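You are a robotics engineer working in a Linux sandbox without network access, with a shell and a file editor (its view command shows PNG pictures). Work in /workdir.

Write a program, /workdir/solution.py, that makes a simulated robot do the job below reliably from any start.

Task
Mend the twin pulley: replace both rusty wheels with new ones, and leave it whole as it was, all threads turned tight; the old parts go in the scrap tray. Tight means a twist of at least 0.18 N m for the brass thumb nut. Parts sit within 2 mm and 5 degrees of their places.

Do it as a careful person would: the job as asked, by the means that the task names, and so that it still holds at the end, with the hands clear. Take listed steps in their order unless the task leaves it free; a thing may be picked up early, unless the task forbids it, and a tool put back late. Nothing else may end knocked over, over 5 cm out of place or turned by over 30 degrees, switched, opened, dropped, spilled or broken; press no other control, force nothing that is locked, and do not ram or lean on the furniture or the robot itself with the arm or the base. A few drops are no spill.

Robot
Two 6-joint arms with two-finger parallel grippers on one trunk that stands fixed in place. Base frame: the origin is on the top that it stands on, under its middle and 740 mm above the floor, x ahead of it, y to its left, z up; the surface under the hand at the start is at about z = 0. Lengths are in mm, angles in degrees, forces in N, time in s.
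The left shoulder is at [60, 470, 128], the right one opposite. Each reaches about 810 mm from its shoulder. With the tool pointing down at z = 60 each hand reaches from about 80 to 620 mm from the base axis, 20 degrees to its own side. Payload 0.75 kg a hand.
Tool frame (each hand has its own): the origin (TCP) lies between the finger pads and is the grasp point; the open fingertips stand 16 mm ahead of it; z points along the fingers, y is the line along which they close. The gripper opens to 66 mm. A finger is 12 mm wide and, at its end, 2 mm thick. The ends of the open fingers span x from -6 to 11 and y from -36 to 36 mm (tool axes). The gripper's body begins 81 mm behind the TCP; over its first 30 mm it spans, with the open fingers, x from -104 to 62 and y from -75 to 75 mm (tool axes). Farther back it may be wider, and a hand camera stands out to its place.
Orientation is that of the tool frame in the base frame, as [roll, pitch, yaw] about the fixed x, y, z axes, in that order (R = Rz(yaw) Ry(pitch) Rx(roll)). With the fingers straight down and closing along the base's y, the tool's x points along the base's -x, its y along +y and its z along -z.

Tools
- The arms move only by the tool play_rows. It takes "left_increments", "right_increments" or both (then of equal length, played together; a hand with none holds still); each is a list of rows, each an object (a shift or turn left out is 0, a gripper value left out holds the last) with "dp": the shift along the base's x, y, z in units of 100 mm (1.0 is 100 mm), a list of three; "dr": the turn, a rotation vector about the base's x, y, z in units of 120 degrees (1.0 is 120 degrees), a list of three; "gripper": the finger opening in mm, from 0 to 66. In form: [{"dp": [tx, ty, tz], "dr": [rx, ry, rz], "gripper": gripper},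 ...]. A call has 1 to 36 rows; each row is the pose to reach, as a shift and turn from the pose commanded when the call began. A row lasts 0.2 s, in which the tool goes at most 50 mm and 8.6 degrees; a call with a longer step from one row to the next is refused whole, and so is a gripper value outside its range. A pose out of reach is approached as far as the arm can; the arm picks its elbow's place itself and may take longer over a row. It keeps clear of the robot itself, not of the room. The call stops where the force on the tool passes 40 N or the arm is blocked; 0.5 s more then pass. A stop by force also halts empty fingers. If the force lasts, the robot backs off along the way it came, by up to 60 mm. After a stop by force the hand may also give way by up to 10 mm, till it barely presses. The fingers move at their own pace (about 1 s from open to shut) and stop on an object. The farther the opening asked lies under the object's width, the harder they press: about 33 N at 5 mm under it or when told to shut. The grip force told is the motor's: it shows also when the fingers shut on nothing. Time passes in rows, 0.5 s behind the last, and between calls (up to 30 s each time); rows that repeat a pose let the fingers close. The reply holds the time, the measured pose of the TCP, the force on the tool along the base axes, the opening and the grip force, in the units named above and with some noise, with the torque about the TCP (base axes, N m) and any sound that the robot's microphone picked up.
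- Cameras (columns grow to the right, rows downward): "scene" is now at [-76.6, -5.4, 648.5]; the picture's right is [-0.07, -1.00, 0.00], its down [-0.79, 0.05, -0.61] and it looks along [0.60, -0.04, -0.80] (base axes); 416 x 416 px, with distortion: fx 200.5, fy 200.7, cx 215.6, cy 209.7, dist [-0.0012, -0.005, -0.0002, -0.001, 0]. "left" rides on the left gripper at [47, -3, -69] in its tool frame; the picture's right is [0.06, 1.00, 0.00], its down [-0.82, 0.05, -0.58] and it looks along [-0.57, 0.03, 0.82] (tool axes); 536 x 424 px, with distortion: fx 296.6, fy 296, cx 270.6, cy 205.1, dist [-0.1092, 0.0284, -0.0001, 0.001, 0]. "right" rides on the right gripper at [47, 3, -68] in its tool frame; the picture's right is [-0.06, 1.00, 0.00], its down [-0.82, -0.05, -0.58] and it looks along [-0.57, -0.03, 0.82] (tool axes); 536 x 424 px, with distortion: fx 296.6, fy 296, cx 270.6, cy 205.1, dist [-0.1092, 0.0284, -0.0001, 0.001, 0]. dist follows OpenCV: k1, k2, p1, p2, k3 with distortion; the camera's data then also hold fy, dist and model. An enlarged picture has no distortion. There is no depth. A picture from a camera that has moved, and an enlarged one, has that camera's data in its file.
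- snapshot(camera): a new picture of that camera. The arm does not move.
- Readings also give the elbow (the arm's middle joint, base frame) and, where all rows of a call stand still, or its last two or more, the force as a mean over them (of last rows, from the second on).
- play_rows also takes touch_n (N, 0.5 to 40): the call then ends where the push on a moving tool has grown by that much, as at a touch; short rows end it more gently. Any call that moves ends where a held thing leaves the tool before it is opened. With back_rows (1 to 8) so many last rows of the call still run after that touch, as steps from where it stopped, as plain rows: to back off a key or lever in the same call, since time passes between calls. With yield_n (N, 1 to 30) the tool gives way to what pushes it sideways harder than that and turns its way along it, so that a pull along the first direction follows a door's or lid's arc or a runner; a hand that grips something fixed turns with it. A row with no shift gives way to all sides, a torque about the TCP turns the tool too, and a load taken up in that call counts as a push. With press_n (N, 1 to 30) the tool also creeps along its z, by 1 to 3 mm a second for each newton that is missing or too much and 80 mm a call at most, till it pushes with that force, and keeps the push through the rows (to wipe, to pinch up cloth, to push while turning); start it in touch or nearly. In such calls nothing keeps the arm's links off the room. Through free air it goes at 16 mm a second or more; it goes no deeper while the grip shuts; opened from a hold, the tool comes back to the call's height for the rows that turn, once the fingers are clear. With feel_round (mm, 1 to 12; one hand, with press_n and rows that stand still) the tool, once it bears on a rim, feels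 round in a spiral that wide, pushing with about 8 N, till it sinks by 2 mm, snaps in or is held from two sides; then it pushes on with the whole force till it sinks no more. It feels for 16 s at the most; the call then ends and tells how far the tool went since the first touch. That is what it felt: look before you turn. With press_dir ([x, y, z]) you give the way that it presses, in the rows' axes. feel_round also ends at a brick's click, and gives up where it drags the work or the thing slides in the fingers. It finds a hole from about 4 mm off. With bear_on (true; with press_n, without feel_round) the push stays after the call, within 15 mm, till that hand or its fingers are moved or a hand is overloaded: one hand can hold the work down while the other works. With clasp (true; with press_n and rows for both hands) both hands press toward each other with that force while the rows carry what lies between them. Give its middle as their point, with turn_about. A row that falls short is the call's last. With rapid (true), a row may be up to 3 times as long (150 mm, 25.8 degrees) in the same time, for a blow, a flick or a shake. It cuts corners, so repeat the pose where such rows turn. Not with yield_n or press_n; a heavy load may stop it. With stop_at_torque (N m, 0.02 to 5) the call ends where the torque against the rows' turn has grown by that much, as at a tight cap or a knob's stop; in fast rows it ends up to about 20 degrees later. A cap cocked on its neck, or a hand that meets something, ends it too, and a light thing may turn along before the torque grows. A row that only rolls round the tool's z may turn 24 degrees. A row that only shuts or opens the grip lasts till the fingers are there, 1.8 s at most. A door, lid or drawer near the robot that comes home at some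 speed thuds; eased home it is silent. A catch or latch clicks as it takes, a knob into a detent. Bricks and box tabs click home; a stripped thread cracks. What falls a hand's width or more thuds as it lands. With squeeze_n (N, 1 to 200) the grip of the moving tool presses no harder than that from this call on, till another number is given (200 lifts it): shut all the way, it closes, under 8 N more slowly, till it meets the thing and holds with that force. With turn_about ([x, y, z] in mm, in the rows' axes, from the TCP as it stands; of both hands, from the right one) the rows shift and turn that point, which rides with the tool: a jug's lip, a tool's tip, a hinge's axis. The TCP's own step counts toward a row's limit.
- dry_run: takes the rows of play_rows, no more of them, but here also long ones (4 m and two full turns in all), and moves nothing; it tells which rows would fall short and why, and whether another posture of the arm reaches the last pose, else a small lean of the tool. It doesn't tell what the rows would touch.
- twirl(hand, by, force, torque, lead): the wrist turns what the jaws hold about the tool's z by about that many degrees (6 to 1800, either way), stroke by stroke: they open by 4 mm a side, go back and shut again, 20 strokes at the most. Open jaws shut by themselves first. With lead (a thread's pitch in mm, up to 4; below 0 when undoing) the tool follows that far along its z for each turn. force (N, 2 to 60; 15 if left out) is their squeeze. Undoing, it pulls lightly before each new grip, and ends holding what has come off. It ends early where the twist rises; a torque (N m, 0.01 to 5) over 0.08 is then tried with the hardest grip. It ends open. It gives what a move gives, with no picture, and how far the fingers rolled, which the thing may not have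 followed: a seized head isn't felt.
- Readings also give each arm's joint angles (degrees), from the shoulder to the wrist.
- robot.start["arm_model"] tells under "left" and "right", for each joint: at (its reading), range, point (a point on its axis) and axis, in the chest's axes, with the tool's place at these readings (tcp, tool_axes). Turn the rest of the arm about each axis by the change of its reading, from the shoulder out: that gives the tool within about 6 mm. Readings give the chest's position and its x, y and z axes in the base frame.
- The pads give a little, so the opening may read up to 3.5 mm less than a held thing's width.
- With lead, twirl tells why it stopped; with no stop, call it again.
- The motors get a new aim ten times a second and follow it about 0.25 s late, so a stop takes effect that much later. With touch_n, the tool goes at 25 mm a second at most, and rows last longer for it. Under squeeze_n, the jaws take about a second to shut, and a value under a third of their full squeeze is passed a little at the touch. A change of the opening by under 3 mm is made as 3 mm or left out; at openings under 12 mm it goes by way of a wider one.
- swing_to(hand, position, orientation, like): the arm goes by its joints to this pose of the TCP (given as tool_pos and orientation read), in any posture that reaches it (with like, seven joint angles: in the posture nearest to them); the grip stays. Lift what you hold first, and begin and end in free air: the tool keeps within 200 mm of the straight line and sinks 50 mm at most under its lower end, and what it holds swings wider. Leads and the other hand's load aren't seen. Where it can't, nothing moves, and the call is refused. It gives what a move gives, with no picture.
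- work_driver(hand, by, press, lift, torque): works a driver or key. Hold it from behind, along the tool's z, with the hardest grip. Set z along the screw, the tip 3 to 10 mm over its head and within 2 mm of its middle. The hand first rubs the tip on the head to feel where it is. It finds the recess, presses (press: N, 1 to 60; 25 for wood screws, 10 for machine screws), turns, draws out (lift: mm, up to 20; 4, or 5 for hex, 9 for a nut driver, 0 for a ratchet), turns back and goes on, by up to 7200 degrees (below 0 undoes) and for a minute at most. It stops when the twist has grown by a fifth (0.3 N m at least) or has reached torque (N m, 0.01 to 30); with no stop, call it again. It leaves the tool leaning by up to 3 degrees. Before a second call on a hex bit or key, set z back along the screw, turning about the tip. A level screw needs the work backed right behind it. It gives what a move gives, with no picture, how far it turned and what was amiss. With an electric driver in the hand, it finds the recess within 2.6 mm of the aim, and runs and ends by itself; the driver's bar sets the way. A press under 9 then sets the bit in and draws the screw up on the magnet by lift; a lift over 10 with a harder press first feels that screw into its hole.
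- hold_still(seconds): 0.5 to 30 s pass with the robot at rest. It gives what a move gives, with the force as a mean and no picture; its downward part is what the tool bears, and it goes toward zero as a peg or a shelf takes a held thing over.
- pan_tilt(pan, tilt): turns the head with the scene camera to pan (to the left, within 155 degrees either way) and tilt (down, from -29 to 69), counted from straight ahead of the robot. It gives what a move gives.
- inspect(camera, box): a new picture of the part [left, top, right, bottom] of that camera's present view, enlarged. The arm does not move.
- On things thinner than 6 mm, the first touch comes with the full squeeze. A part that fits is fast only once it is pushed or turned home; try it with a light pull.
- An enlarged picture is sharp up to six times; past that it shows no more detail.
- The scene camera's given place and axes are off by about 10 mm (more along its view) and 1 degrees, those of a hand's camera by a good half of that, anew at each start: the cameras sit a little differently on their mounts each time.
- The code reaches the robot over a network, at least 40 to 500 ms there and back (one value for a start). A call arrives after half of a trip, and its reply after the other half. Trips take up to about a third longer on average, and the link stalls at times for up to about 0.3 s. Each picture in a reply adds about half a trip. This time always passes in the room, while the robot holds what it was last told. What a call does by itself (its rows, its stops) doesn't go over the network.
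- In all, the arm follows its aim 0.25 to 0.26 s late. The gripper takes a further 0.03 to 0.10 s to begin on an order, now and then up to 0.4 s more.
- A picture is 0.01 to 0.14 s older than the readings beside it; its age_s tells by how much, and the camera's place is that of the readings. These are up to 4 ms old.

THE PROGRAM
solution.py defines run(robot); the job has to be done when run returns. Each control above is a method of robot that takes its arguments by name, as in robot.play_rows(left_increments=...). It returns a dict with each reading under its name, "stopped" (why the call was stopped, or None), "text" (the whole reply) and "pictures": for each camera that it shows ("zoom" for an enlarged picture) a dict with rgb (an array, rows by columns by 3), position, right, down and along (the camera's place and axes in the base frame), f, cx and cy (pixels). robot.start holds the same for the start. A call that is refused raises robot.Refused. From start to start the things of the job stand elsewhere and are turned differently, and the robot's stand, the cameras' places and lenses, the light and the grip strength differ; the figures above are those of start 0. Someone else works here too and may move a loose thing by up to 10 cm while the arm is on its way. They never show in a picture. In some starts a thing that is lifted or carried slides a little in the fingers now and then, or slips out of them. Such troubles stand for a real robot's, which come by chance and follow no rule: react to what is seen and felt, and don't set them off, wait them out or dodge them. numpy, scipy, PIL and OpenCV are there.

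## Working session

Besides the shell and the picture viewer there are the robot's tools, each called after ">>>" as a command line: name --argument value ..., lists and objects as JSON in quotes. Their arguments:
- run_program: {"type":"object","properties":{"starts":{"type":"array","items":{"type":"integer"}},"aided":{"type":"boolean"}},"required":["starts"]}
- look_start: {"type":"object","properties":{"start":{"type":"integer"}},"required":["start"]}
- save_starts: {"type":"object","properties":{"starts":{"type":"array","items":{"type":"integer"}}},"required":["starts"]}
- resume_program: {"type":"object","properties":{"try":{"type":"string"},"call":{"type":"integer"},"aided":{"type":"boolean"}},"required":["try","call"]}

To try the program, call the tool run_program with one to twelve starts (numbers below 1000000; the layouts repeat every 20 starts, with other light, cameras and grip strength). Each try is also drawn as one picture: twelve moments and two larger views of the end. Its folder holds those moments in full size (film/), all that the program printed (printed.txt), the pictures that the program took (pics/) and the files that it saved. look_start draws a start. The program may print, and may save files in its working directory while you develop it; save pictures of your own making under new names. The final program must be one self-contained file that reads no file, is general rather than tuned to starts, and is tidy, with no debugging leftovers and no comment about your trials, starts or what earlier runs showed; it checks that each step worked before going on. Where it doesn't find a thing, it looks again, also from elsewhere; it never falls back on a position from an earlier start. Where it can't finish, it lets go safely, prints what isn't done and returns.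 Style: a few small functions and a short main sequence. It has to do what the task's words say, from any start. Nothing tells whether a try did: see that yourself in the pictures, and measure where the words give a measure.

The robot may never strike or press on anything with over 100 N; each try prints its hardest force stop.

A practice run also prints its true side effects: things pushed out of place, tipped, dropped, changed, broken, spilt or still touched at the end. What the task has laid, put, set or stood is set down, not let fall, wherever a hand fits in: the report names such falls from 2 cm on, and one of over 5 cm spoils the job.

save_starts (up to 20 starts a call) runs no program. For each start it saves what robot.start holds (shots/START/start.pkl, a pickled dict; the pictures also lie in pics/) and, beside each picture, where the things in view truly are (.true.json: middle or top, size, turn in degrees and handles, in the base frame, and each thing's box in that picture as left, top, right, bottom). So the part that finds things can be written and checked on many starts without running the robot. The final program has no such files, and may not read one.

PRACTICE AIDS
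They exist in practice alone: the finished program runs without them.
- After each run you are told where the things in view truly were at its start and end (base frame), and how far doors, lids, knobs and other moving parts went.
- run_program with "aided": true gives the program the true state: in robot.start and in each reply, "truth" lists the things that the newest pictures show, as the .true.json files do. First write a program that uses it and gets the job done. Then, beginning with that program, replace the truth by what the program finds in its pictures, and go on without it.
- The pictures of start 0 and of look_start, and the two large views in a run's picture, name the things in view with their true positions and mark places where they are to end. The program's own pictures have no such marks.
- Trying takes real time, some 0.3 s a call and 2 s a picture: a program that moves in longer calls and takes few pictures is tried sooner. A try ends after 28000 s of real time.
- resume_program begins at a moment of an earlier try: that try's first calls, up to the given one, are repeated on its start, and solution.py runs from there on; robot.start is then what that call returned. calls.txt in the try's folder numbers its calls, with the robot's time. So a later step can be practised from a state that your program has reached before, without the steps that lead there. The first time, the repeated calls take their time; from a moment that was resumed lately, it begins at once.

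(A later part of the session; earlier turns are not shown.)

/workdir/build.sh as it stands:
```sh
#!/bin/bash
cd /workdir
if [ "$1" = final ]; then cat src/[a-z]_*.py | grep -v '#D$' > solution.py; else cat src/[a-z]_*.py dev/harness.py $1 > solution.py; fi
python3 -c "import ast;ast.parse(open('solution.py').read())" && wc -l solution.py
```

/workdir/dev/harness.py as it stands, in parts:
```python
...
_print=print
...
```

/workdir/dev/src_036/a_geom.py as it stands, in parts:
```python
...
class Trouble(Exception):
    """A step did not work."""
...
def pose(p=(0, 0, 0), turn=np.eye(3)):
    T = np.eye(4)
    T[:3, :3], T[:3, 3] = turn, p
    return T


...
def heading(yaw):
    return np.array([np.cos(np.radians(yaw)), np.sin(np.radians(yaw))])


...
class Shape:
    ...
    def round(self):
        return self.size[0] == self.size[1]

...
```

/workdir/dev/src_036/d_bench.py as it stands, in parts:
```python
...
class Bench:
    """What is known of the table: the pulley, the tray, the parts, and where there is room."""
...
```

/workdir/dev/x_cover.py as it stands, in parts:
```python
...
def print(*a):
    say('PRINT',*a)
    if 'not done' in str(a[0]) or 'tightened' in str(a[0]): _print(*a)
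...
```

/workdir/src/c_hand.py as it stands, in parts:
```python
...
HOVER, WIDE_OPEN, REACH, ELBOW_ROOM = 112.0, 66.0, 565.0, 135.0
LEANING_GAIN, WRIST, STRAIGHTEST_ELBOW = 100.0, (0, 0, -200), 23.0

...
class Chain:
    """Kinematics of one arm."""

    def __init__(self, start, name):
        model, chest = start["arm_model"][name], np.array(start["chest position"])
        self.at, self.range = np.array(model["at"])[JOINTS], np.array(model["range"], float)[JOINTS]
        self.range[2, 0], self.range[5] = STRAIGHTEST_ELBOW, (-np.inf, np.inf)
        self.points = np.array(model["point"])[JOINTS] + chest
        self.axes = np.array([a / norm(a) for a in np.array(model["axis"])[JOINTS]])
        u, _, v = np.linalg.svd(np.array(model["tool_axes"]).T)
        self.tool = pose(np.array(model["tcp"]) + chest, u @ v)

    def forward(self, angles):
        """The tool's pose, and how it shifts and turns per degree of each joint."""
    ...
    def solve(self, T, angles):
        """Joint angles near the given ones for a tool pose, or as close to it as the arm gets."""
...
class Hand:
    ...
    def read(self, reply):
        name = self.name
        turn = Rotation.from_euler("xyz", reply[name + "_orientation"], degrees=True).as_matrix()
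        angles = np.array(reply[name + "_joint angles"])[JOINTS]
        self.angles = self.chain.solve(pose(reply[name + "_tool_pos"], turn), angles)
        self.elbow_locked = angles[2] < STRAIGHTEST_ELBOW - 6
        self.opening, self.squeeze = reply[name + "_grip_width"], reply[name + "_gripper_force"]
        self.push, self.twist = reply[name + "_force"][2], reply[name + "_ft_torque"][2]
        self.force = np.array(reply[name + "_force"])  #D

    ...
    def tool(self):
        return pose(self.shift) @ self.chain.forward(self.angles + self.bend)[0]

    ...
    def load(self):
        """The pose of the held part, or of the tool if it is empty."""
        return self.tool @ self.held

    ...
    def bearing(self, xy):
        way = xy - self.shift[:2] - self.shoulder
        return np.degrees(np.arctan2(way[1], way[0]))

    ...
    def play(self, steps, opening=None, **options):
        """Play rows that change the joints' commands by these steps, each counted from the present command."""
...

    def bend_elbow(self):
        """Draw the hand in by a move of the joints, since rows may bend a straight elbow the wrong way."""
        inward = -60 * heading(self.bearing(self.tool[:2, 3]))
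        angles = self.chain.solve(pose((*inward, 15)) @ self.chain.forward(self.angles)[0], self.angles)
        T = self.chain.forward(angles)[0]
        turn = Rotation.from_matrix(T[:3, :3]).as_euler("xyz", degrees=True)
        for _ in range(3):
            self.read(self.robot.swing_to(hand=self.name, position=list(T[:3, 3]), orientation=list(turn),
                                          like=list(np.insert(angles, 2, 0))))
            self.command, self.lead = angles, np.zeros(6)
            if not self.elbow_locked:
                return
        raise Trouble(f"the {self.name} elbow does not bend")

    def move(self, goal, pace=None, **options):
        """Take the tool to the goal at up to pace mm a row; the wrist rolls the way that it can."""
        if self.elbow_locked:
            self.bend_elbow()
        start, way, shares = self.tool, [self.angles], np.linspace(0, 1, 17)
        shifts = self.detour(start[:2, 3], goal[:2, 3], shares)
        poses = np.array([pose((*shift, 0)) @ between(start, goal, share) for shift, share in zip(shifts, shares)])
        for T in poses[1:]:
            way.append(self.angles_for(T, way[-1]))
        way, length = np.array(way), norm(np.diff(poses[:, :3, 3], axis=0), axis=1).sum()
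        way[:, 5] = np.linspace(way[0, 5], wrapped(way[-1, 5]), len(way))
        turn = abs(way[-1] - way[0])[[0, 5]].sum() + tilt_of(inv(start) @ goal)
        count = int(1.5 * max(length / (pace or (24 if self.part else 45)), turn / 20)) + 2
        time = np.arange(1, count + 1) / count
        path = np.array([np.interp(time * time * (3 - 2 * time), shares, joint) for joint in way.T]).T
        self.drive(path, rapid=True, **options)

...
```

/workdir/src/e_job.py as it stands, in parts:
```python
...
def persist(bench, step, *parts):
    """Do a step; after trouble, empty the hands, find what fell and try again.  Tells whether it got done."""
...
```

>>> run_program --starts '[2043,162]' --aided true

```text
start 2043: the program ran to its end; ended at 59 s after 44 calls; force stops 0; side effects: none; picture: runs/044_start2043/film.png
truly, at the start (base frame, mm): new wheel middle [137.0, -105.0, 6.0], turned 121.0 degrees; new wheel middle [261.0, -276.0, 6.0], turned -115.0 degrees; pulley cover plate middle [240.0, -80.0, 53.0], turned -90.0 degrees; brass thumb nut middle [240.0, -80.0, 64.0], turned -90.0 degrees; rusty wheel middle [240.0, -40.0, 34.0], turned -90.0 degrees; rusty wheel middle [240.0, -120.0, 34.0], turned -90.0 degrees; scrap tray top [230.0, 230.0, 4.0], turned -90.0 degrees; leaflet middle [502.0, -30.0, 133.0], turned -95.0 degrees; scrap tray middle [230.0, 230.0, 14.0], turned -90.0 degrees
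truly, at the end (base frame, mm): new wheel middle [137.0, -105.0, 6.0], turned 121.0 degrees; new wheel middle [261.0, -276.0, 6.0], turned -115.0 degrees; pulley cover plate middle [240.0, -80.0, 53.0], turned -90.0 degrees; brass thumb nut middle [240.0, -80.0, 64.0], turned -90.0 degrees; rusty wheel middle [240.0, -40.0, 34.0], turned -90.0 degrees; rusty wheel middle [240.0, -120.0, 34.0], turned -90.0 degrees; scrap tray top [230.0, 230.0, 4.0], turned -90.0 degrees; leaflet middle [502.0, -30.0, 133.0], turned -95.0 degrees; scrap tray middle [230.0, 230.0, 14.0], turned -90.0 degrees
 locked True
trial 1 locked True
trial 2 locked True
trial 3 locked True
trial 4 locked True
1 play [347.5  44.  237.2] [ 52.5   2.1 126.8]  False
2 play [348.2  43.4 234.3] [ 52.9   2.1 126.8]  False
3 swin [348.2  43.3 234.4] [ 52.9   2.  126.8]  False
4 play [348.7  41.5 226.4] [ 53.9   1.8 126.8]  False
5 swin [348.6  41.7 226.4] [ 53.8   1.9 126.8]  False
6 play [349.5  40.6 219.7] [ 54.6   1.8 126.8]  False
7 swin [349.5  40.5 219.4] [ 54.6   1.8 126.8]  False
8 play [349.8  39.8 214.4] [ 55.2   1.8 126.8]  False
9 play [355.7  31.2 199. ] [ 54.7   6.4 122.5]  True
10 play [350.5  38.5 211.8] [ 55.3   2.1 126.4]  False
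11 play [352.3  36.  210.3] [ 55.5   2.1 125.6]  False
12 swin [350.5  39.9 210.8] [ 55.5   2.  126.8]  False
13 play [350.4  38.2 203. ] [ 56.4   1.9 126.8]  False
14 swin [350.4  38.2 203.1] [ 56.4   1.9 126.8]  False
15 play [350.9  37.5 196.5] [ 57.2   1.8 126.8]  False
16 swin [350.9  37.4 196.7] [ 57.1   1.9 126.8]  False
17 play [351.2  37.2 192.3] [ 57.6   1.8 126.8]  False
18 play [359.   25.3 174. ] [ 55.5  10.1 119.7]  True
19 play [351.3  37.1 190.5] [ 57.7   2.2 126.8]  False
20 play [355.   31.2 188. ] [ 57.9   2.1 124.8]  False
21 swin [351.2  36.4 188.6] [ 57.9   2.1 126.8]  False
22 play [351.5  36.  182.4] [ 58.7   2.  126.8]  False
23 swin [351.5  36.  182.5] [ 58.6   2.  126.8]  False
24 play [352.1  35.6 176.5] [ 59.3   1.9 126.8]  False
25 swin [351.6  36.1 183.3] [ 58.6   1.9 126.8]  False
26 play [352.   35.6 178.5] [ 59.2   1.8 126.8]  False
27 play [358.5  25.2 162. ] [ 57.4   8.8 120.6]  True
28 play [353.4  33.  176.1] [ 59.2   2.2 125.9]  False
29 play [355.4  30.3 173.3] [ 59.5   2.1 125. ]  False
30 swin [351.8  35.2 174.3] [ 59.5   2.1 126.8]  False
31 play [352.   34.8 168.2] [ 60.2   2.  126.8]  False
32 swin [352.   34.8 168.4] [ 60.1   2.  126.8]  False
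33 play [352.5  34.3 162.4] [ 60.9   1.9 126.8]  False
34 swin [352.4  34.4 164.9] [ 60.6   1.9 126.8]  False
35 play [352.4  34.2 159.3] [ 61.2   1.8 126.8]  False
36 play [359.5  23.5 141.1] [ 61.2   5.6 121.8]  True
37 play [354.3  31.4 155.8] [ 61.4   2.2 125.7]  False
38 play [356.9  27.2 154.8] [ 61.5   2.1 124.4]  False
39 swin [352.5  34.6 166.1] [ 60.4   2.2 126.7]  False
40 play [352.6  34.3 157.9] [ 61.3   2.1 126.7]  False
41 swin [352.4  34.1 157.4] [ 61.3   2.  126.7]  False
42 play [352.6  33.6 149.1] [ 62.3   1.9 126.8]  False
43 swin [352.6  33.5 149.1] [ 62.3   2.  126.8]  False
44 play [352.8  33.3 144.2] [ 62.9   1.9 126.8]  False

start 162: the program ran to its end; ended at 29 s after 17 calls; force stops 0; side effects: none; picture: runs/044_start162/film.png
truly, at the start (base frame, mm): new wheel middle [295.0, -340.0, 6.0], turned -172.0 degrees; new wheel middle [226.0, -261.0, 6.0], turned 148.0 degrees; pulley cover plate middle [240.0, -30.0, 53.0], turned -90.0 degrees; brass thumb nut middle [240.0, -30.0, 64.0], turned -90.0 degrees; rusty wheel middle [240.0, 10.0, 34.0], turned -90.0 degrees; rusty wheel middle [240.0, -70.0, 34.0], turned -90.0 degrees; scrap tray top [230.0, 280.0, 4.0], turned -90.0 degrees; leaflet middle [515.0, -62.0, 133.0], turned -74.0 degrees; scrap tray middle [230.0, 280.0, 14.0], turned -90.0 degrees
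truly, at the end (base frame, mm): new wheel middle [295.0, -340.0, 6.0], turned -172.0 degrees; new wheel middle [226.0, -261.0, 6.0], turned 148.0 degrees; pulley cover plate middle [240.0, -30.0, 53.0], turned -90.0 degrees; brass thumb nut middle [240.0, -30.0, 64.0], turned -90.0 degrees; rusty wheel middle [240.0, 10.0, 34.0], turned -90.0 degrees; rusty wheel middle [240.0, -70.0, 34.0], turned -90.0 degrees; scrap tray top [230.0, 280.0, 4.0], turned -90.0 degrees; leaflet middle [515.0, -62.0, 133.0], turned -74.0 degrees; scrap tray middle [230.0, 280.0, 14.0], turned -90.0 degrees
trial 0 locked True
trial 1 locked False
trial 2 locked False
trial 3 locked False
trial 4 locked False
1 play [349.3  42.6 228.9] [ 53.5   2.1 126.8]  False
2 play [349.4  42.5 227.4] [ 53.7   2.  126.8]  False
3 swin [349.3  42.4 227.6] [ 53.6   2.  126.8]  False
4 play [350.   41.5 220.8] [ 54.5   1.7 126.9]  False
5 swin [315.9  89.7 226.2] [ 24.4  56.3 103.9]  False
6 play [346.6  46.6 229.6] [ 48.4  12.3 123.4]  True
7 play [325.6  76.1 226.6] [ 28.5  49.5 106. ]  False
8 play [314.   92.8 226.9] [ 22.9  58.5 102.6]  False
9 play [346.8  46.3 231. ] [ 45.7  17.4 120.5]  True
10 play [326.   75.9 226.1] [ 28.6  49.4 106. ]  False
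11 play [313.6  93.2 226.6] [ 22.9  58.7 102.5]  False
12 play [347.1  46.1 231.4] [ 45.3  18.1 120. ]  True
13 play [325.4  76.7 224.7] [ 28.2  50.3 105.5]  False
14 play [314.4  92.8 224.5] [ 23.   58.8 102.2]  False
15 play [348.2  45.  229.8] [ 46.2  16.8 120.4]  True
16 play [326.1  75.6 222.4] [ 28.4  50.4 105.1]  False
17 play [314.4  92.9 223.8] [ 22.9  59.2 101.9]  False
```

```bash
cd /workdir && python3 - <<'E'
import re
s=open('src/c_hand.py').read()
i=s.index('    def bend_elbow(self):'); j=s.index('    def move(self, goal')
s=s[:i]+'''    def bend_elbow(self):
        """A straight elbow may bend the wrong way, unless the fingers first tip inward past the wrist's stop."""
        tip = np.eye(6)[4] * (self.chain.range[4, 1] + 6 - self.angles[4])
        fold = np.array([0, -10, 20, 0, -8, 0])
        shares = np.linspace(0, 1, 7)[1:, None]
        self.play(np.vstack([shares * tip, tip + shares * fold]), rapid=True)
        if self.elbow_locked:
            raise Trouble(f"the {self.name} elbow does not bend")

'''+s[j:]
open('src/c_hand.py','w').write(s)
E
cat > dev/x_open.py <<'E'
def _run(robot):
    bench = Bench(robot)
    h=bench.hands[0]
    u=np.r_[heading(h.bearing(h.tool[:2, 3])),0]
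    def rows(d,n=4):
        r=robot.play_rows(left_increments=[{'dp':list(d*k/n/100)} for k in range(1,n+1)]); h.read(r); return r
    if LOCK:
        rows(-u*40); rows(u*40)
    ok = persist(bench, check_cameras)
    for i,(name,k,e) in enumerate(SPY.log):
        if name in('play_rows','swing_to') and 'right_increments' not in k: _print(i+1,name[:4],np.array(e['left_tool_pos']),np.array(e['left_joint angles']),e['stopped'] or '','reach' in e['text'])
E
cp dev/x_open.py dev/x_open1.py; echo "LOCK=True" >> dev/x_open1.py; echo "LOCK=False" >> dev/x_open.py
./build.sh dev/x_open1.py
```

```text
1612 solution.py
```

>>> run_program --starts '[2043,162]' --aided true

```text
start 2043: the program ran to its end; ended at 10 s after 7 calls; force stops 0; side effects: none; picture: runs/045_start2043/film.png
truly, at the start (base frame, mm): new wheel middle [137.0, -105.0, 6.0], turned 121.0 degrees; new wheel middle [261.0, -276.0, 6.0], turned -115.0 degrees; pulley cover plate middle [240.0, -80.0, 53.0], turned -90.0 degrees; brass thumb nut middle [240.0, -80.0, 64.0], turned -90.0 degrees; rusty wheel middle [240.0, -40.0, 34.0], turned -90.0 degrees; rusty wheel middle [240.0, -120.0, 34.0], turned -90.0 degrees; scrap tray top [230.0, 230.0, 4.0], turned -90.0 degrees; leaflet middle [502.0, -30.0, 133.0], turned -95.0 degrees; scrap tray middle [230.0, 230.0, 14.0], turned -90.0 degrees
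truly, at the end (base frame, mm): new wheel middle [137.0, -105.0, 6.0], turned 121.0 degrees; new wheel middle [261.0, -276.0, 6.0], turned -115.0 degrees; pulley cover plate middle [240.0, -80.0, 53.0], turned -90.0 degrees; brass thumb nut middle [240.0, -80.0, 64.0], turned -90.0 degrees; rusty wheel middle [240.0, -40.0, 34.0], turned -90.0 degrees; rusty wheel middle [240.0, -120.0, 34.0], turned -90.0 degrees; scrap tray top [230.0, 230.0, 4.0], turned -90.0 degrees; scrap tray middle [230.0, 230.0, 14.0], turned -90.0 degrees
[3] the left arm was unable to get there
1 play [347.5  44.  237. ] [ 56.   52.5   0.    2.1   0.  126.8  55.5]  False
2 play [350.8  39.5 233.3] [ 56.   52.8   0.    2.5   0.  125.3  55.5]  False
3 play [334.3  63.5 225.6] [ 56.   44.6   0.   21.4   0.2 124.6  55.5]  True
4 play [277.1 432.1 286.1] [  8.2 -25.7   0.  103.9   1.8 101.    8.2]  False

start 162: the program ran to its end; ended at 12 s after 7 calls; force stops 0; side effects: none; picture: runs/045_start162/film.png
truly, at the start (base frame, mm): new wheel middle [295.0, -340.0, 6.0], turned -172.0 degrees; new wheel middle [226.0, -261.0, 6.0], turned 148.0 degrees; pulley cover plate middle [240.0, -30.0, 53.0], turned -90.0 degrees; brass thumb nut middle [240.0, -30.0, 64.0], turned -90.0 degrees; rusty wheel middle [240.0, 10.0, 34.0], turned -90.0 degrees; rusty wheel middle [240.0, -70.0, 34.0], turned -90.0 degrees; scrap tray top [230.0, 280.0, 4.0], turned -90.0 degrees; leaflet middle [515.0, -62.0, 133.0], turned -74.0 degrees; scrap tray middle [230.0, 280.0, 14.0], turned -90.0 degrees
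truly, at the end (base frame, mm): new wheel middle [295.0, -340.0, 6.0], turned -172.0 degrees; new wheel middle [226.0, -261.0, 6.0], turned 148.0 degrees; pulley cover plate middle [240.0, -30.0, 53.0], turned -90.0 degrees; brass thumb nut middle [240.0, -30.0, 64.0], turned -90.0 degrees; rusty wheel middle [240.0, 10.0, 34.0], turned -90.0 degrees; rusty wheel middle [240.0, -70.0, 34.0], turned -90.0 degrees; scrap tray top [230.0, 280.0, 4.0], turned -90.0 degrees; scrap tray middle [230.0, 280.0, 14.0], turned -90.0 degrees
[3] the left arm was unable to get there
1 play [349.3  42.5 228.8] [ 55.9  53.5   0.    2.1   0.  126.8  55.6]  False
2 play [353.2  36.7 214.2] [ 55.9  53.5   0.    5.4   0.  124.   55.6]  False
3 play [335.4  63.6 229.3] [ 55.9  43.7   0.   22.1  -0.1 123.7  55.8]  True
4 play [274.3 434.9 274.8] [  9.8 -25.2   0.  105.7  -0.5 101.    9.2]  False
```

```bash
cd /workdir && ./build.sh dev/x_open.py
```

```text
1612 solution.py
```

>>> run_program --starts '[2043,162,144,260]' --aided true

```text
start 2043: the program ran to its end; ended at 7 s after 5 calls; force stops 0; side effects: none; picture: runs/046_start2043/film.png
truly, at the start (base frame, mm): new wheel middle [137.0, -105.0, 6.0], turned 121.0 degrees; new wheel middle [261.0, -276.0, 6.0], turned -115.0 degrees; pulley cover plate middle [240.0, -80.0, 53.0], turned -90.0 degrees; brass thumb nut middle [240.0, -80.0, 64.0], turned -90.0 degrees; rusty wheel middle [240.0, -40.0, 34.0], turned -90.0 degrees; rusty wheel middle [240.0, -120.0, 34.0], turned -90.0 degrees; scrap tray top [230.0, 230.0, 4.0], turned -90.0 degrees; leaflet middle [502.0, -30.0, 133.0], turned -95.0 degrees; scrap tray middle [230.0, 230.0, 14.0], turned -90.0 degrees
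truly, at the end (base frame, mm): new wheel middle [137.0, -105.0, 6.0], turned 121.0 degrees; new wheel middle [261.0, -276.0, 6.0], turned -115.0 degrees; pulley cover plate middle [240.0, -80.0, 53.0], turned -90.0 degrees; brass thumb nut middle [240.0, -80.0, 64.0], turned -90.0 degrees; rusty wheel middle [240.0, -40.0, 34.0], turned -90.0 degrees; rusty wheel middle [240.0, -120.0, 34.0], turned -90.0 degrees; scrap tray top [230.0, 230.0, 4.0], turned -90.0 degrees; scrap tray middle [230.0, 230.0, 14.0], turned -90.0 degrees
[1] the left arm was unable to get there
1 play [331.8  66.9 224.4] [ 56.   44.5   0.   22.1   0.1 125.5  55.5]  True
2 play [277.2 432.  287.9] [  8.2 -25.7   0.  103.5   1.9 101.2   8.5]  False

start 162: the program ran to its end; ended at 9 s after 5 calls; force stops 0; side effects: none; picture: runs/046_start162/film.png
truly, at the start (base frame, mm): new wheel middle [295.0, -340.0, 6.0], turned -172.0 degrees; new wheel middle [226.0, -261.0, 6.0], turned 148.0 degrees; pulley cover plate middle [240.0, -30.0, 53.0], turned -90.0 degrees; brass thumb nut middle [240.0, -30.0, 64.0], turned -90.0 degrees; rusty wheel middle [240.0, 10.0, 34.0], turned -90.0 degrees; rusty wheel middle [240.0, -70.0, 34.0], turned -90.0 degrees; scrap tray top [230.0, 280.0, 4.0], turned -90.0 degrees; leaflet middle [515.0, -62.0, 133.0], turned -74.0 degrees; scrap tray middle [230.0, 280.0, 14.0], turned -90.0 degrees
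truly, at the end (base frame, mm): new wheel middle [295.0, -340.0, 6.0], turned -172.0 degrees; new wheel middle [226.0, -261.0, 6.0], turned 148.0 degrees; pulley cover plate middle [240.0, -30.0, 53.0], turned -90.0 degrees; brass thumb nut middle [240.0, -30.0, 64.0], turned -90.0 degrees; rusty wheel middle [240.0, 10.0, 34.0], turned -90.0 degrees; rusty wheel middle [240.0, -70.0, 34.0], turned -90.0 degrees; scrap tray top [230.0, 280.0, 4.0], turned -90.0 degrees; scrap tray middle [230.0, 280.0, 14.0], turned -90.0 degrees
[1] the left arm was unable to get there
1 play [337.2  59.9 214.7] [ 55.9  45.5   0.   22.    0.1 123.5  55.7]  True
2 play [273.6 437.3 289.1] [  8.1 -25.5   0.  103.1   0.7 102.9   7.6]  False

start 144: the program ran to its end; ended at 7 s after 5 calls; force stops 0; side effects: none; picture: runs/046_start144/film.png
truly, at the start (base frame, mm): new wheel middle [405.0, -347.0, 6.0], turned -100.0 degrees; new wheel middle [141.0, -304.0, 6.0], turned 153.0 degrees; pulley cover plate middle [340.0, -30.0, 53.0], turned -90.0 degrees; brass thumb nut middle [340.0, -30.0, 64.0], turned -90.0 degrees; rusty wheel middle [340.0, 10.0, 34.0], turned -90.0 degrees; rusty wheel middle [340.0, -70.0, 34.0], turned -90.0 degrees; scrap tray top [330.0, 280.0, 4.0], turned -90.0 degrees; leaflet middle [592.0, -55.0, 133.0], turned -107.0 degrees; scrap tray middle [330.0, 280.0, 14.0], turned -90.0 degrees
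truly, at the end (base frame, mm): new wheel middle [405.0, -347.0, 6.0], turned -100.0 degrees; new wheel middle [141.0, -304.0, 6.0], turned 153.0 degrees; pulley cover plate middle [340.0, -30.0, 53.0], turned -90.0 degrees; brass thumb nut middle [340.0, -30.0, 64.0], turned -90.0 degrees; rusty wheel middle [340.0, 10.0, 34.0], turned -90.0 degrees; rusty wheel middle [340.0, -70.0, 34.0], turned -90.0 degrees; scrap tray top [330.0, 280.0, 4.0], turned -90.0 degrees; scrap tray middle [330.0, 280.0, 14.0], turned -90.0 degrees
[1] the left arm was unable to get there
1 play [333.2  66.3 231.5] [ 55.9  44.    0.   21.2   0.2 125.2  55.6]  True
2 play [278.  432.9 282.3] [  8.4 -25.4   0.  104.4   1.4 100.6   8.3]  False

start 260: the program ran to its end; ended at 8 s after 5 calls; force stops 0; side effects: none; picture: runs/046_start260/film.png
truly, at the start (base frame, mm): new wheel middle [276.0, -268.0, 6.0], turned -166.0 degrees; new wheel middle [141.0, -208.0, 6.0], turned -126.0 degrees; pulley cover plate middle [290.0, -80.0, 53.0], turned -90.0 degrees; brass thumb nut middle [290.0, -80.0, 64.0], turned -90.0 degrees; rusty wheel middle [290.0, -40.0, 34.0], turned -90.0 degrees; rusty wheel middle [290.0, -120.0, 34.0], turned -90.0 degrees; scrap tray top [280.0, 230.0, 4.0], turned -90.0 degrees; leaflet middle [529.0, -85.0, 133.0], turned -88.0 degrees; scrap tray middle [280.0, 230.0, 14.0], turned -90.0 degrees
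truly, at the end (base frame, mm): new wheel middle [276.0, -268.0, 6.0], turned -166.0 degrees; new wheel middle [141.0, -208.0, 6.0], turned -126.0 degrees; pulley cover plate middle [290.0, -80.0, 53.0], turned -90.0 degrees; brass thumb nut middle [290.0, -80.0, 64.0], turned -90.0 degrees; rusty wheel middle [290.0, -40.0, 34.0], turned -90.0 degrees; rusty wheel middle [290.0, -120.0, 34.0], turned -90.0 degrees; scrap tray top [280.0, 230.0, 4.0], turned -90.0 degrees; scrap tray middle [280.0, 230.0, 14.0], turned -90.0 degrees
[1] the left arm was unable to get there
1 play [334.4  64.6 229.8] [ 55.9  45.2   0.   19.3   0.  125.9  55.5]  True
2 play [277.1 435.  283.1] [  8.2 -25.4   0.  104.2   1.1 101.2   8.3]  False
```

```bash
cd /workdir && python3 - <<'E'
import pickle,numpy as np
L=pickle.load(open('runs/046_start2043/log.pkl','rb'))['log']
print(L[0][2]['text'])
print([ (np.round(np.array(r['dp'])*100,1).tolist(),np.round(np.array(r['dr'])*120,1).tolist()) for r in L[0][1]['left_increments']])
for i in range(2): print(L[i][2]['left_orientation'],L[i][2]['left_tool_pos'])
E
```

```text
t: 1.5
left_tool_pos: [331.8, 66.9, 224.4]
left_orientation: [170.1, -6.8, -179.8]
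left_force: [2.1, -3.3, 1.2]
left_ft_torque: [0.01, 0.02, 0.0]
left_grip_width: 66.0
left_gripper_force: 0.0
left_joint angles: [56.0, 44.5, 0.0, 22.1, 0.1, 125.5, 55.5]
left_elbow: [200.9, 261.1, 300.1]
left hand out of reach, approached as far as the arm can: row 4 (row 4: joint 5 at its end (1 is at the shoulder); short by 5.0 mm and 2.0 degrees)
right_tool_pos: [301.5, -290.7, 321.4]
right_orientation: [-179.3, -0.8, -180.0]
right_force: [-0.1, -0.3, 0.2]
right_ft_torque: [-0.01, 0.0, 0.0]
right_grip_width: 66.0
right_gripper_force: 0.1
right_joint angles: [36.6, -7.9, 0.0, 80.9, 0.0, 108.1, 36.5]
right_elbow: [74.0, -459.9, 433.0]
left joints allow a turn about the tool's z of: [230.0, -120.0]
chest position: [0.0, -0.1, 128.0]
chest axes: [[1.0, 0.0, 0.0], [0.0, 1.0, 0.0], [0.0, 0.0, 1.0]]
head pan, tilt: [4.1, 55.9]
[([-5.7, 8.5, 0.3], [2.4, 1.6, -0.0]), ([-11.5, 17.0, 1.1], [4.9, 3.3, -0.0]), ([-17.2, 25.4, 2.4], [7.3, 4.9, -0.0]), ([-22.8, 33.8, 4.2], [9.8, 6.6, -0.0]), ([-28.4, 42.1, 6.5], [12.2, 8.2, -0.0]), ([-33.9, 50.2, 9.4], [14.6, 9.9, -0.0]), ([-35.6, 52.7, 8.9], [14.9, 10.1, -0.0]), ([-37.5, 55.6, 8.1], [15.2, 10.3, -0.0]), ([-39.7, 58.8, 7.0], [15.5, 10.4, -0.0]), ([-42.1, 62.3, 5.7], [15.7, 10.6, -0.0]), ([-44.7, 66.3, 4.2], [16.0, 10.8, -0.0]), ([-47.6, 70.5, 2.4], [16.3, 11.0, -0.0])]
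[170.1, -6.8, -179.8] [331.8, 66.9, 224.4]
[-178.0, 0.7, -180.0] [277.2, 432.0, 287.9]
```

```bash
cd /workdir && python3 - <<'E'
s=open('src/c_hand.py').read()
i=s.index('    def bend_elbow(self):'); j=s.index('    def move(self, goal')
s=s[:i]+'''    def bend_elbow(self):
        """Draw the hand in.  A straight elbow may bend the wrong way, unless the fingers first tip inward until the
        wrist meets its stop."""
        inward = -60 * heading(self.bearing(self.tool[:2, 3]))
        T = pose((*inward, 15)) @ self.chain.forward(self.command)[0]
        with suppress(Trouble):
            self.play(np.outer(np.arange(3, 46, 3), np.eye(6)[4]))
        turn = Rotation.from_matrix(T[:3, :3]).as_euler("xyz", degrees=True)
        self.read(self.robot.swing_to(hand=self.name, position=list(T[:3, 3]), orientation=list(turn)))
        self.command, self.lead = self.chain.solve(T, self.angles), np.zeros(6)
        if self.elbow_locked:
            raise Trouble(f"the {self.name} elbow does not bend")

'''+s[j:]
open('src/c_hand.py','w').write(s)
E
./build.sh dev/x_open1.py
```

```text
1616 solution.py
```

>>> run_program --starts '[2043,162]' --aided true

```text
start 2043: the program ran to its end; ended at 11 s after 8 calls; force stops 0; side effects: none; picture: runs/047_start2043/film.png
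truly, at the start (base frame, mm): new wheel middle [137.0, -105.0, 6.0], turned 121.0 degrees; new wheel middle [261.0, -276.0, 6.0], turned -115.0 degrees; pulley cover plate middle [240.0, -80.0, 53.0], turned -90.0 degrees; brass thumb nut middle [240.0, -80.0, 64.0], turned -90.0 degrees; rusty wheel middle [240.0, -40.0, 34.0], turned -90.0 degrees; rusty wheel middle [240.0, -120.0, 34.0], turned -90.0 degrees; scrap tray top [230.0, 230.0, 4.0], turned -90.0 degrees; leaflet middle [502.0, -30.0, 133.0], turned -95.0 degrees; scrap tray middle [230.0, 230.0, 14.0], turned -90.0 degrees
truly, at the end (base frame, mm): new wheel middle [137.0, -105.0, 6.0], turned 121.0 degrees; new wheel middle [261.0, -276.0, 6.0], turned -115.0 degrees; pulley cover plate middle [240.0, -80.0, 53.0], turned -90.0 degrees; brass thumb nut middle [240.0, -80.0, 64.0], turned -90.0 degrees; rusty wheel middle [240.0, -40.0, 34.0], turned -90.0 degrees; rusty wheel middle [240.0, -120.0, 34.0], turned -90.0 degrees; scrap tray top [230.0, 230.0, 4.0], turned -90.0 degrees; scrap tray middle [230.0, 230.0, 14.0], turned -90.0 degrees
1 play [347.5  44.  237.2] [ 56.   52.5   0.    2.1   0.  126.8  55.5]  False
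2 play [351.4  38.5 228.4] [ 56.   53.1   0.    2.9   0.  125.1  55.5]  False
3 play [333.3  65.2 227.4] [ 56.   44.6   0.   21.1   0.1 125.3  55.5]  True
4 swin [319.9  85.1 231.6] [ 55.9  24.    0.   55.8   0.1 102.3  55.8]  False
5 play [272.8 430.  271.6] [ 10.7 -27.    0.  107.6   0.   98.3  10.6]  False

start 162: the program ran to its end; ended at 13 s after 8 calls; force stops 0; side effects: none; picture: runs/047_start162/film.png
truly, at the start (base frame, mm): new wheel middle [295.0, -340.0, 6.0], turned -172.0 degrees; new wheel middle [226.0, -261.0, 6.0], turned 148.0 degrees; pulley cover plate middle [240.0, -30.0, 53.0], turned -90.0 degrees; brass thumb nut middle [240.0, -30.0, 64.0], turned -90.0 degrees; rusty wheel middle [240.0, 10.0, 34.0], turned -90.0 degrees; rusty wheel middle [240.0, -70.0, 34.0], turned -90.0 degrees; scrap tray top [230.0, 280.0, 4.0], turned -90.0 degrees; leaflet middle [515.0, -62.0, 133.0], turned -74.0 degrees; scrap tray middle [230.0, 280.0, 14.0], turned -90.0 degrees
truly, at the end (base frame, mm): new wheel middle [295.0, -340.0, 6.0], turned -172.0 degrees; new wheel middle [226.0, -261.0, 6.0], turned 148.0 degrees; pulley cover plate middle [240.0, -30.0, 53.0], turned -90.0 degrees; brass thumb nut middle [240.0, -30.0, 64.0], turned -90.0 degrees; rusty wheel middle [240.0, 10.0, 34.0], turned -90.0 degrees; rusty wheel middle [240.0, -70.0, 34.0], turned -90.0 degrees; scrap tray top [230.0, 280.0, 4.0], turned -90.0 degrees; scrap tray middle [230.0, 280.0, 14.0], turned -90.0 degrees
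1 play [349.2  42.5 228.8] [ 55.9  53.5   0.    2.1   0.  126.8  55.6]  False
2 play [353.2  36.7 214.7] [ 55.9  53.5   0.    5.2   0.  124.1  55.6]  False
3 play [333.3  65.7 225.2] [ 55.9  43.8   0.   23.1   0.1 124.2  55.7]  True
4 swin [319.8  85.  223.6] [ 56.   23.8   0.   57.7   0.  100.7  55.9]  False
5 play [273.4 430.  272.9] [ 10.5 -26.8   0.  107.2   0.2  98.6  10.5]  False
```

```bash
cd /workdir && ./build.sh dev/x_open.py
```

```text
1616 solution.py
```

>>> run_program --starts '[2043,162,420,343]' --aided true

```text
start 2043: the program ran to its end; ended at 8 s after 6 calls; force stops 0; side effects: none; picture: runs/048_start2043/film.png
truly, at the start (base frame, mm): new wheel middle [137.0, -105.0, 6.0], turned 121.0 degrees; new wheel middle [261.0, -276.0, 6.0], turned -115.0 degrees; pulley cover plate middle [240.0, -80.0, 53.0], turned -90.0 degrees; brass thumb nut middle [240.0, -80.0, 64.0], turned -90.0 degrees; rusty wheel middle [240.0, -40.0, 34.0], turned -90.0 degrees; rusty wheel middle [240.0, -120.0, 34.0], turned -90.0 degrees; scrap tray top [230.0, 230.0, 4.0], turned -90.0 degrees; leaflet middle [502.0, -30.0, 133.0], turned -95.0 degrees; scrap tray middle [230.0, 230.0, 14.0], turned -90.0 degrees
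truly, at the end (base frame, mm): new wheel middle [137.0, -105.0, 6.0], turned 121.0 degrees; new wheel middle [261.0, -276.0, 6.0], turned -115.0 degrees; pulley cover plate middle [240.0, -80.0, 53.0], turned -90.0 degrees; brass thumb nut middle [240.0, -80.0, 64.0], turned -90.0 degrees; rusty wheel middle [240.0, -40.0, 34.0], turned -90.0 degrees; rusty wheel middle [240.0, -120.0, 34.0], turned -90.0 degrees; scrap tray top [230.0, 230.0, 4.0], turned -90.0 degrees; scrap tray middle [230.0, 230.0, 14.0], turned -90.0 degrees
1 play [332.7  65.3 228.3] [ 56.   44.3   0.   21.4   0.2 125.1  55.5]  True
2 swin [320.3  85.5 232.1] [ 55.9  24.    0.   55.7   0.  102.4  55.8]  False
3 play [274.9 430.7 271.5] [ 10.1 -26.8   0.  107.5   0.3  98.1   9.7]  False

start 162: the program ran to its end; ended at 10 s after 6 calls; force stops 0; side effects: none; picture: runs/048_start162/film.png
truly, at the start (base frame, mm): new wheel middle [295.0, -340.0, 6.0], turned -172.0 degrees; new wheel middle [226.0, -261.0, 6.0], turned 148.0 degrees; pulley cover plate middle [240.0, -30.0, 53.0], turned -90.0 degrees; brass thumb nut middle [240.0, -30.0, 64.0], turned -90.0 degrees; rusty wheel middle [240.0, 10.0, 34.0], turned -90.0 degrees; rusty wheel middle [240.0, -70.0, 34.0], turned -90.0 degrees; scrap tray top [230.0, 280.0, 4.0], turned -90.0 degrees; leaflet middle [515.0, -62.0, 133.0], turned -74.0 degrees; scrap tray middle [230.0, 280.0, 14.0], turned -90.0 degrees
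truly, at the end (base frame, mm): new wheel middle [295.0, -340.0, 6.0], turned -172.0 degrees; new wheel middle [226.0, -261.0, 6.0], turned 148.0 degrees; pulley cover plate middle [240.0, -30.0, 53.0], turned -90.0 degrees; brass thumb nut middle [240.0, -30.0, 64.0], turned -90.0 degrees; rusty wheel middle [240.0, 10.0, 34.0], turned -90.0 degrees; rusty wheel middle [240.0, -70.0, 34.0], turned -90.0 degrees; scrap tray top [230.0, 280.0, 4.0], turned -90.0 degrees; scrap tray middle [230.0, 280.0, 14.0], turned -90.0 degrees
1 play [337.8  59.  212.9] [ 55.9  45.8   0.   21.7   0.1 123.5  55.7]  True
2 swin [319.8  84.4 223.1] [ 56.   23.9   0.   57.6   0.  100.7  55.9]  False
3 play [274.1 430.9 272.4] [ 10.1 -26.9   0.  107.4   0.2  98.3   9.8]  False

start 420: the program ran to its end; ended at 10 s after 6 calls; force stops 0; side effects: none; picture: runs/048_start420/film.png
truly, at the start (base frame, mm): new wheel middle [276.0, -268.0, 6.0], turned -166.0 degrees; new wheel middle [141.0, -208.0, 6.0], turned -126.0 degrees; pulley cover plate middle [290.0, -80.0, 53.0], turned -90.0 degrees; brass thumb nut middle [290.0, -80.0, 64.0], turned -90.0 degrees; rusty wheel middle [290.0, -40.0, 34.0], turned -90.0 degrees; rusty wheel middle [290.0, -120.0, 34.0], turned -90.0 degrees; scrap tray top [280.0, 230.0, 4.0], turned -90.0 degrees; leaflet middle [529.0, -85.0, 133.0], turned -88.0 degrees; scrap tray middle [280.0, 230.0, 14.0], turned -90.0 degrees
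truly, at the end (base frame, mm): new wheel middle [276.0, -268.0, 6.0], turned -166.0 degrees; new wheel middle [141.0, -208.0, 6.0], turned -126.0 degrees; pulley cover plate middle [290.0, -80.0, 53.0], turned -90.0 degrees; brass thumb nut middle [290.0, -80.0, 64.0], turned -90.0 degrees; rusty wheel middle [290.0, -40.0, 34.0], turned -90.0 degrees; rusty wheel middle [290.0, -120.0, 34.0], turned -90.0 degrees; scrap tray top [280.0, 230.0, 4.0], turned -90.0 degrees; scrap tray middle [280.0, 230.0, 14.0], turned -90.0 degrees
1 play [273.7  34.2 229.5] [ 63.9  43.8   0.   22.3   0.1 125.3  63.4]  True
2 swin [263.2  55.1 233.7] [ 63.9  23.5   0.   56.    0.1 102.6  63.7]  False
3 play [273.8 430.8 272.3] [ 10.5 -26.8   0.  107.3  -0.1  98.5  10.4]  False

start 343: the program ran to its end; ended at 7 s after 4 calls; force stops 0; side effects: none; picture: runs/048_start343/film.png
truly, at the start (base frame, mm): new wheel middle [137.0, -105.0, 6.0], turned 121.0 degrees; new wheel middle [261.0, -276.0, 6.0], turned -115.0 degrees; pulley cover plate middle [240.0, -80.0, 53.0], turned -90.0 degrees; brass thumb nut middle [240.0, -80.0, 64.0], turned -90.0 degrees; rusty wheel middle [240.0, -40.0, 34.0], turned -90.0 degrees; rusty wheel middle [240.0, -120.0, 34.0], turned -90.0 degrees; scrap tray top [230.0, 230.0, 4.0], turned -90.0 degrees; leaflet middle [502.0, -30.0, 133.0], turned -95.0 degrees; scrap tray middle [230.0, 230.0, 14.0], turned -90.0 degrees
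truly, at the end (base frame, mm): new wheel middle [137.0, -105.0, 6.0], turned 121.0 degrees; new wheel middle [261.0, -276.0, 6.0], turned -115.0 degrees; pulley cover plate middle [240.0, -80.0, 53.0], turned -90.0 degrees; brass thumb nut middle [240.0, -80.0, 64.0], turned -90.0 degrees; rusty wheel middle [240.0, -40.0, 34.0], turned -90.0 degrees; rusty wheel middle [240.0, -120.0, 34.0], turned -90.0 degrees; scrap tray top [230.0, 230.0, 4.0], turned -90.0 degrees; scrap tray middle [230.0, 230.0, 14.0], turned -90.0 degrees
1 play [269.4 432.3 261.9] [ 10.1 -27.6   0.  110.    0.1  97.2   9.9]  False
```

```bash
cd /workdir && python3 - <<'E'
import pickle,glob,numpy as np
rows=[]
for f in sorted(glob.glob('runs/02[2-8]*/log.pkl')+glob.glob('runs/03[0-5]*/log.pkl')):
    try: L=pickle.load(open(f,'rb'))['log']
    except Exception: continue
    for i,(n,k,e) in enumerate(L):
        if n=='play_rows' and i>4:
            h=list(k)[0].split('_')[0]; a=e[h+'_joint angles']
            if a[3]<27 or 'out of reach' in e['text']: rows.append((f.split('/')[1],i+1,h,a[3],e[h+'_tool_pos'],[l[-90:] for l in e['text'].split('\n') if 'out of reach' in l]))
print(len(rows),len({r[0] for r in rows}))
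for r in rows[:30]: print(*r)
E
./build.sh final; awk 'length>120' solution.py; cp solution.py dev/final_049.py
```

```text
208 36
022_start168 376 left 22.5 [269.9, -118.1, 95.6] []
022_start168 377 left 24.1 [269.9, -117.3, 86.0] []
022_start168 378 left 24.1 [270.0, -117.2, 86.3] []
022_start168 380 left 13.2 [270.2, -116.5, 109.5] []
022_start168 615 right 167.1 [315.2, -303.5, 101.7] ["can: row 14 (row 14: the arm would meet the robot's body; short by 6.0 mm and 5.0 degrees)"]
022_start168 659 right 14.2 [141.0, 111.0, 104.5] ['ar as the arm can: row 19 (row 19: the arm is stretched; short by 14.0 mm and 2.0 degrees)']
022_start168 751 right 14.2 [159.0, 110.1, 100.9] ['ar as the arm can: row 21 (row 21: the arm is stretched; short by 13.0 mm and 2.0 degrees)']
022_start168 752 right 17.0 [159.0, 109.2, 103.4] []
022_start168 826 right 13.6 [216.2, 149.0, 83.1] []
022_start168 827 right 13.5 [216.9, 149.6, 83.3] []
022_start168 828 right 13.4 [217.7, 149.9, 83.4] []
022_start168 829 right 13.4 [217.9, 150.0, 83.5] []
022_start168 831 right 15.1 [217.5, 146.5, 109.6] []
022_start169 301 right 13.4 [374.9, 30.0, 104.2] []
022_start169 302 right 15.6 [374.4, 29.5, 92.3] []
022_start169 303 right 15.7 [374.3, 29.5, 92.3] []
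022_start169 305 right 17.8 [372.1, 26.3, 101.3] []
022_start169 351 left 18.1 [528.6, 114.6, 132.1] ['s far as the arm can: row 5 (row 5: the arm is stretched; short by 6.0 mm and 2.0 degrees)']
022_start169 353 left 17.9 [537.1, 127.8, 99.8] []
022_start169 355 left 12.6 [528.9, 126.2, 112.0] []
022_start169 365 left 13.3 [575.0, 114.5, 108.3] []
022_start169 577 right 15.9 [656.6, -379.4, 151.6] ['s far as the arm can: row 4 (row 4: the arm is stretched; short by 9.0 mm and 3.0 degrees)']
022_start169 586 right 21.4 [673.3, -281.0, 92.9] []
022_start169 639 right 17.3 [378.6, 9.8, 111.4] []
022_start169 640 right 15.6 [379.2, 10.1, 112.2] []
022_start169 641 right 15.6 [379.3, 10.1, 112.2] []
022_start169 646 left 18.4 [454.8, 23.2, 105.9] []
022_start169 648 left 26.6 [450.7, 35.4, 98.4] []
022_start169 684 left 16.7 [442.1, 30.8, 119.8] [' far as the arm can: row 2 (row 2: the arm is stretched; short by 13.0 mm and 3.0 degrees)']
022_start169 686 left 15.8 [454.3, 37.0, 105.2] []
1537 solution.py
```

```bash
cd /workdir && python3 - <<'E'
import pickle,glob,numpy as np,collections
for f in sorted(glob.glob('runs/028*/log.pkl')+glob.glob('runs/03[0-5]*/log.pkl')):
    try: L=pickle.load(open(f,'rb'))['log']
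    except Exception: continue
    r=[]
    for i,(n,k,e) in enumerate(L):
        if n=='play_rows' and i>4:
            h=list(k)[0].split('_')[0]; a=e[h+'_joint angles']
            if a[3]<23: r.append(f"{i+1}:{a[3]:.0f}@z{e[h+'_tool_pos'][2]:.0f}")
    if r: print(f.split('/')[1],len(r),' '.join(r[:7]))
def sub(f,a,b,n=1):
    s=open(f).read(); assert s.count(a)==n,(f,a,s.count(a)); open(f,'w').write(s.replace(a,b))
sub('src/c_hand.py','angles[2] < STRAIGHTEST_ELBOW - 6','angles[2] < STRAIGHT_ELBOW + 2.5')
sub('src/c_hand.py','WRIST, STRAIGHTEST_ELBOW = 100.0, (0, 0, -200), 23.0','WRIST, STRAIGHT_ELBOW = 100.0, (0, 0, -200), 11.2')
sub('src/c_hand.py','= STRAIGHTEST_ELBOW, (-np.inf','= STRAIGHT_ELBOW + 12, (-np.inf')
sub('src/c_hand.py','"""Kinematics of one arm."""','"""Kinematics of one arm, whose elbow is kept a little bent."""')
E
./build.sh final; awk 'length>120' solution.py; grep -n STRAIGHT solution.py; cp solution.py dev/final_049.py
```

```text
030_start218 1 235:14@z125
030_start223 3 306:14@z104 308:18@z33 316:22@z108
031_start224 5 253:16@z123 657:15@z145 659:22@z100 661:17@z117 662:14@z123
031_start225 1 646:18@z124
031_start226 6 228:17@z99 230:12@z106 232:22@z105 285:23@z103 534:21@z129 984:12@z117
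031_start230 8 315:15@z102 318:12@z37 319:19@z20 320:19@z19 321:20@z19 322:21@z19 323:22@z19
032_start232 3 570:13@z154 574:18@z115 575:14@z122
032_start235 9 553:15@z126 555:13@z122 557:16@z110 567:17@z113 568:14@z132 594:22@z138 604:21@z137
033_start238 3 787:18@z129 1075:17@z134 1128:15@z123
033_start239 1 501:13@z124
033_start241 2 343:16@z106 346:22@z103
034_start244 1 377:15@z154
034_start246 3 390:17@z133 394:14@z110 413:20@z111
034_start249 1 1104:17@z132
035_start252 6 582:20@z135 713:22@z130 743:20@z107 773:18@z130 844:14@z133 869:19@z130
1537 solution.py
419:LEANING_GAIN, WRIST, STRAIGHT_ELBOW = 100.0, (0, 0, -200), 11.2
433:        self.range[2, 0], self.range[5] = STRAIGHT_ELBOW + 12, (-np.inf, np.inf)
485:        self.elbow_locked = angles[2] < STRAIGHT_ELBOW + 2.5
```

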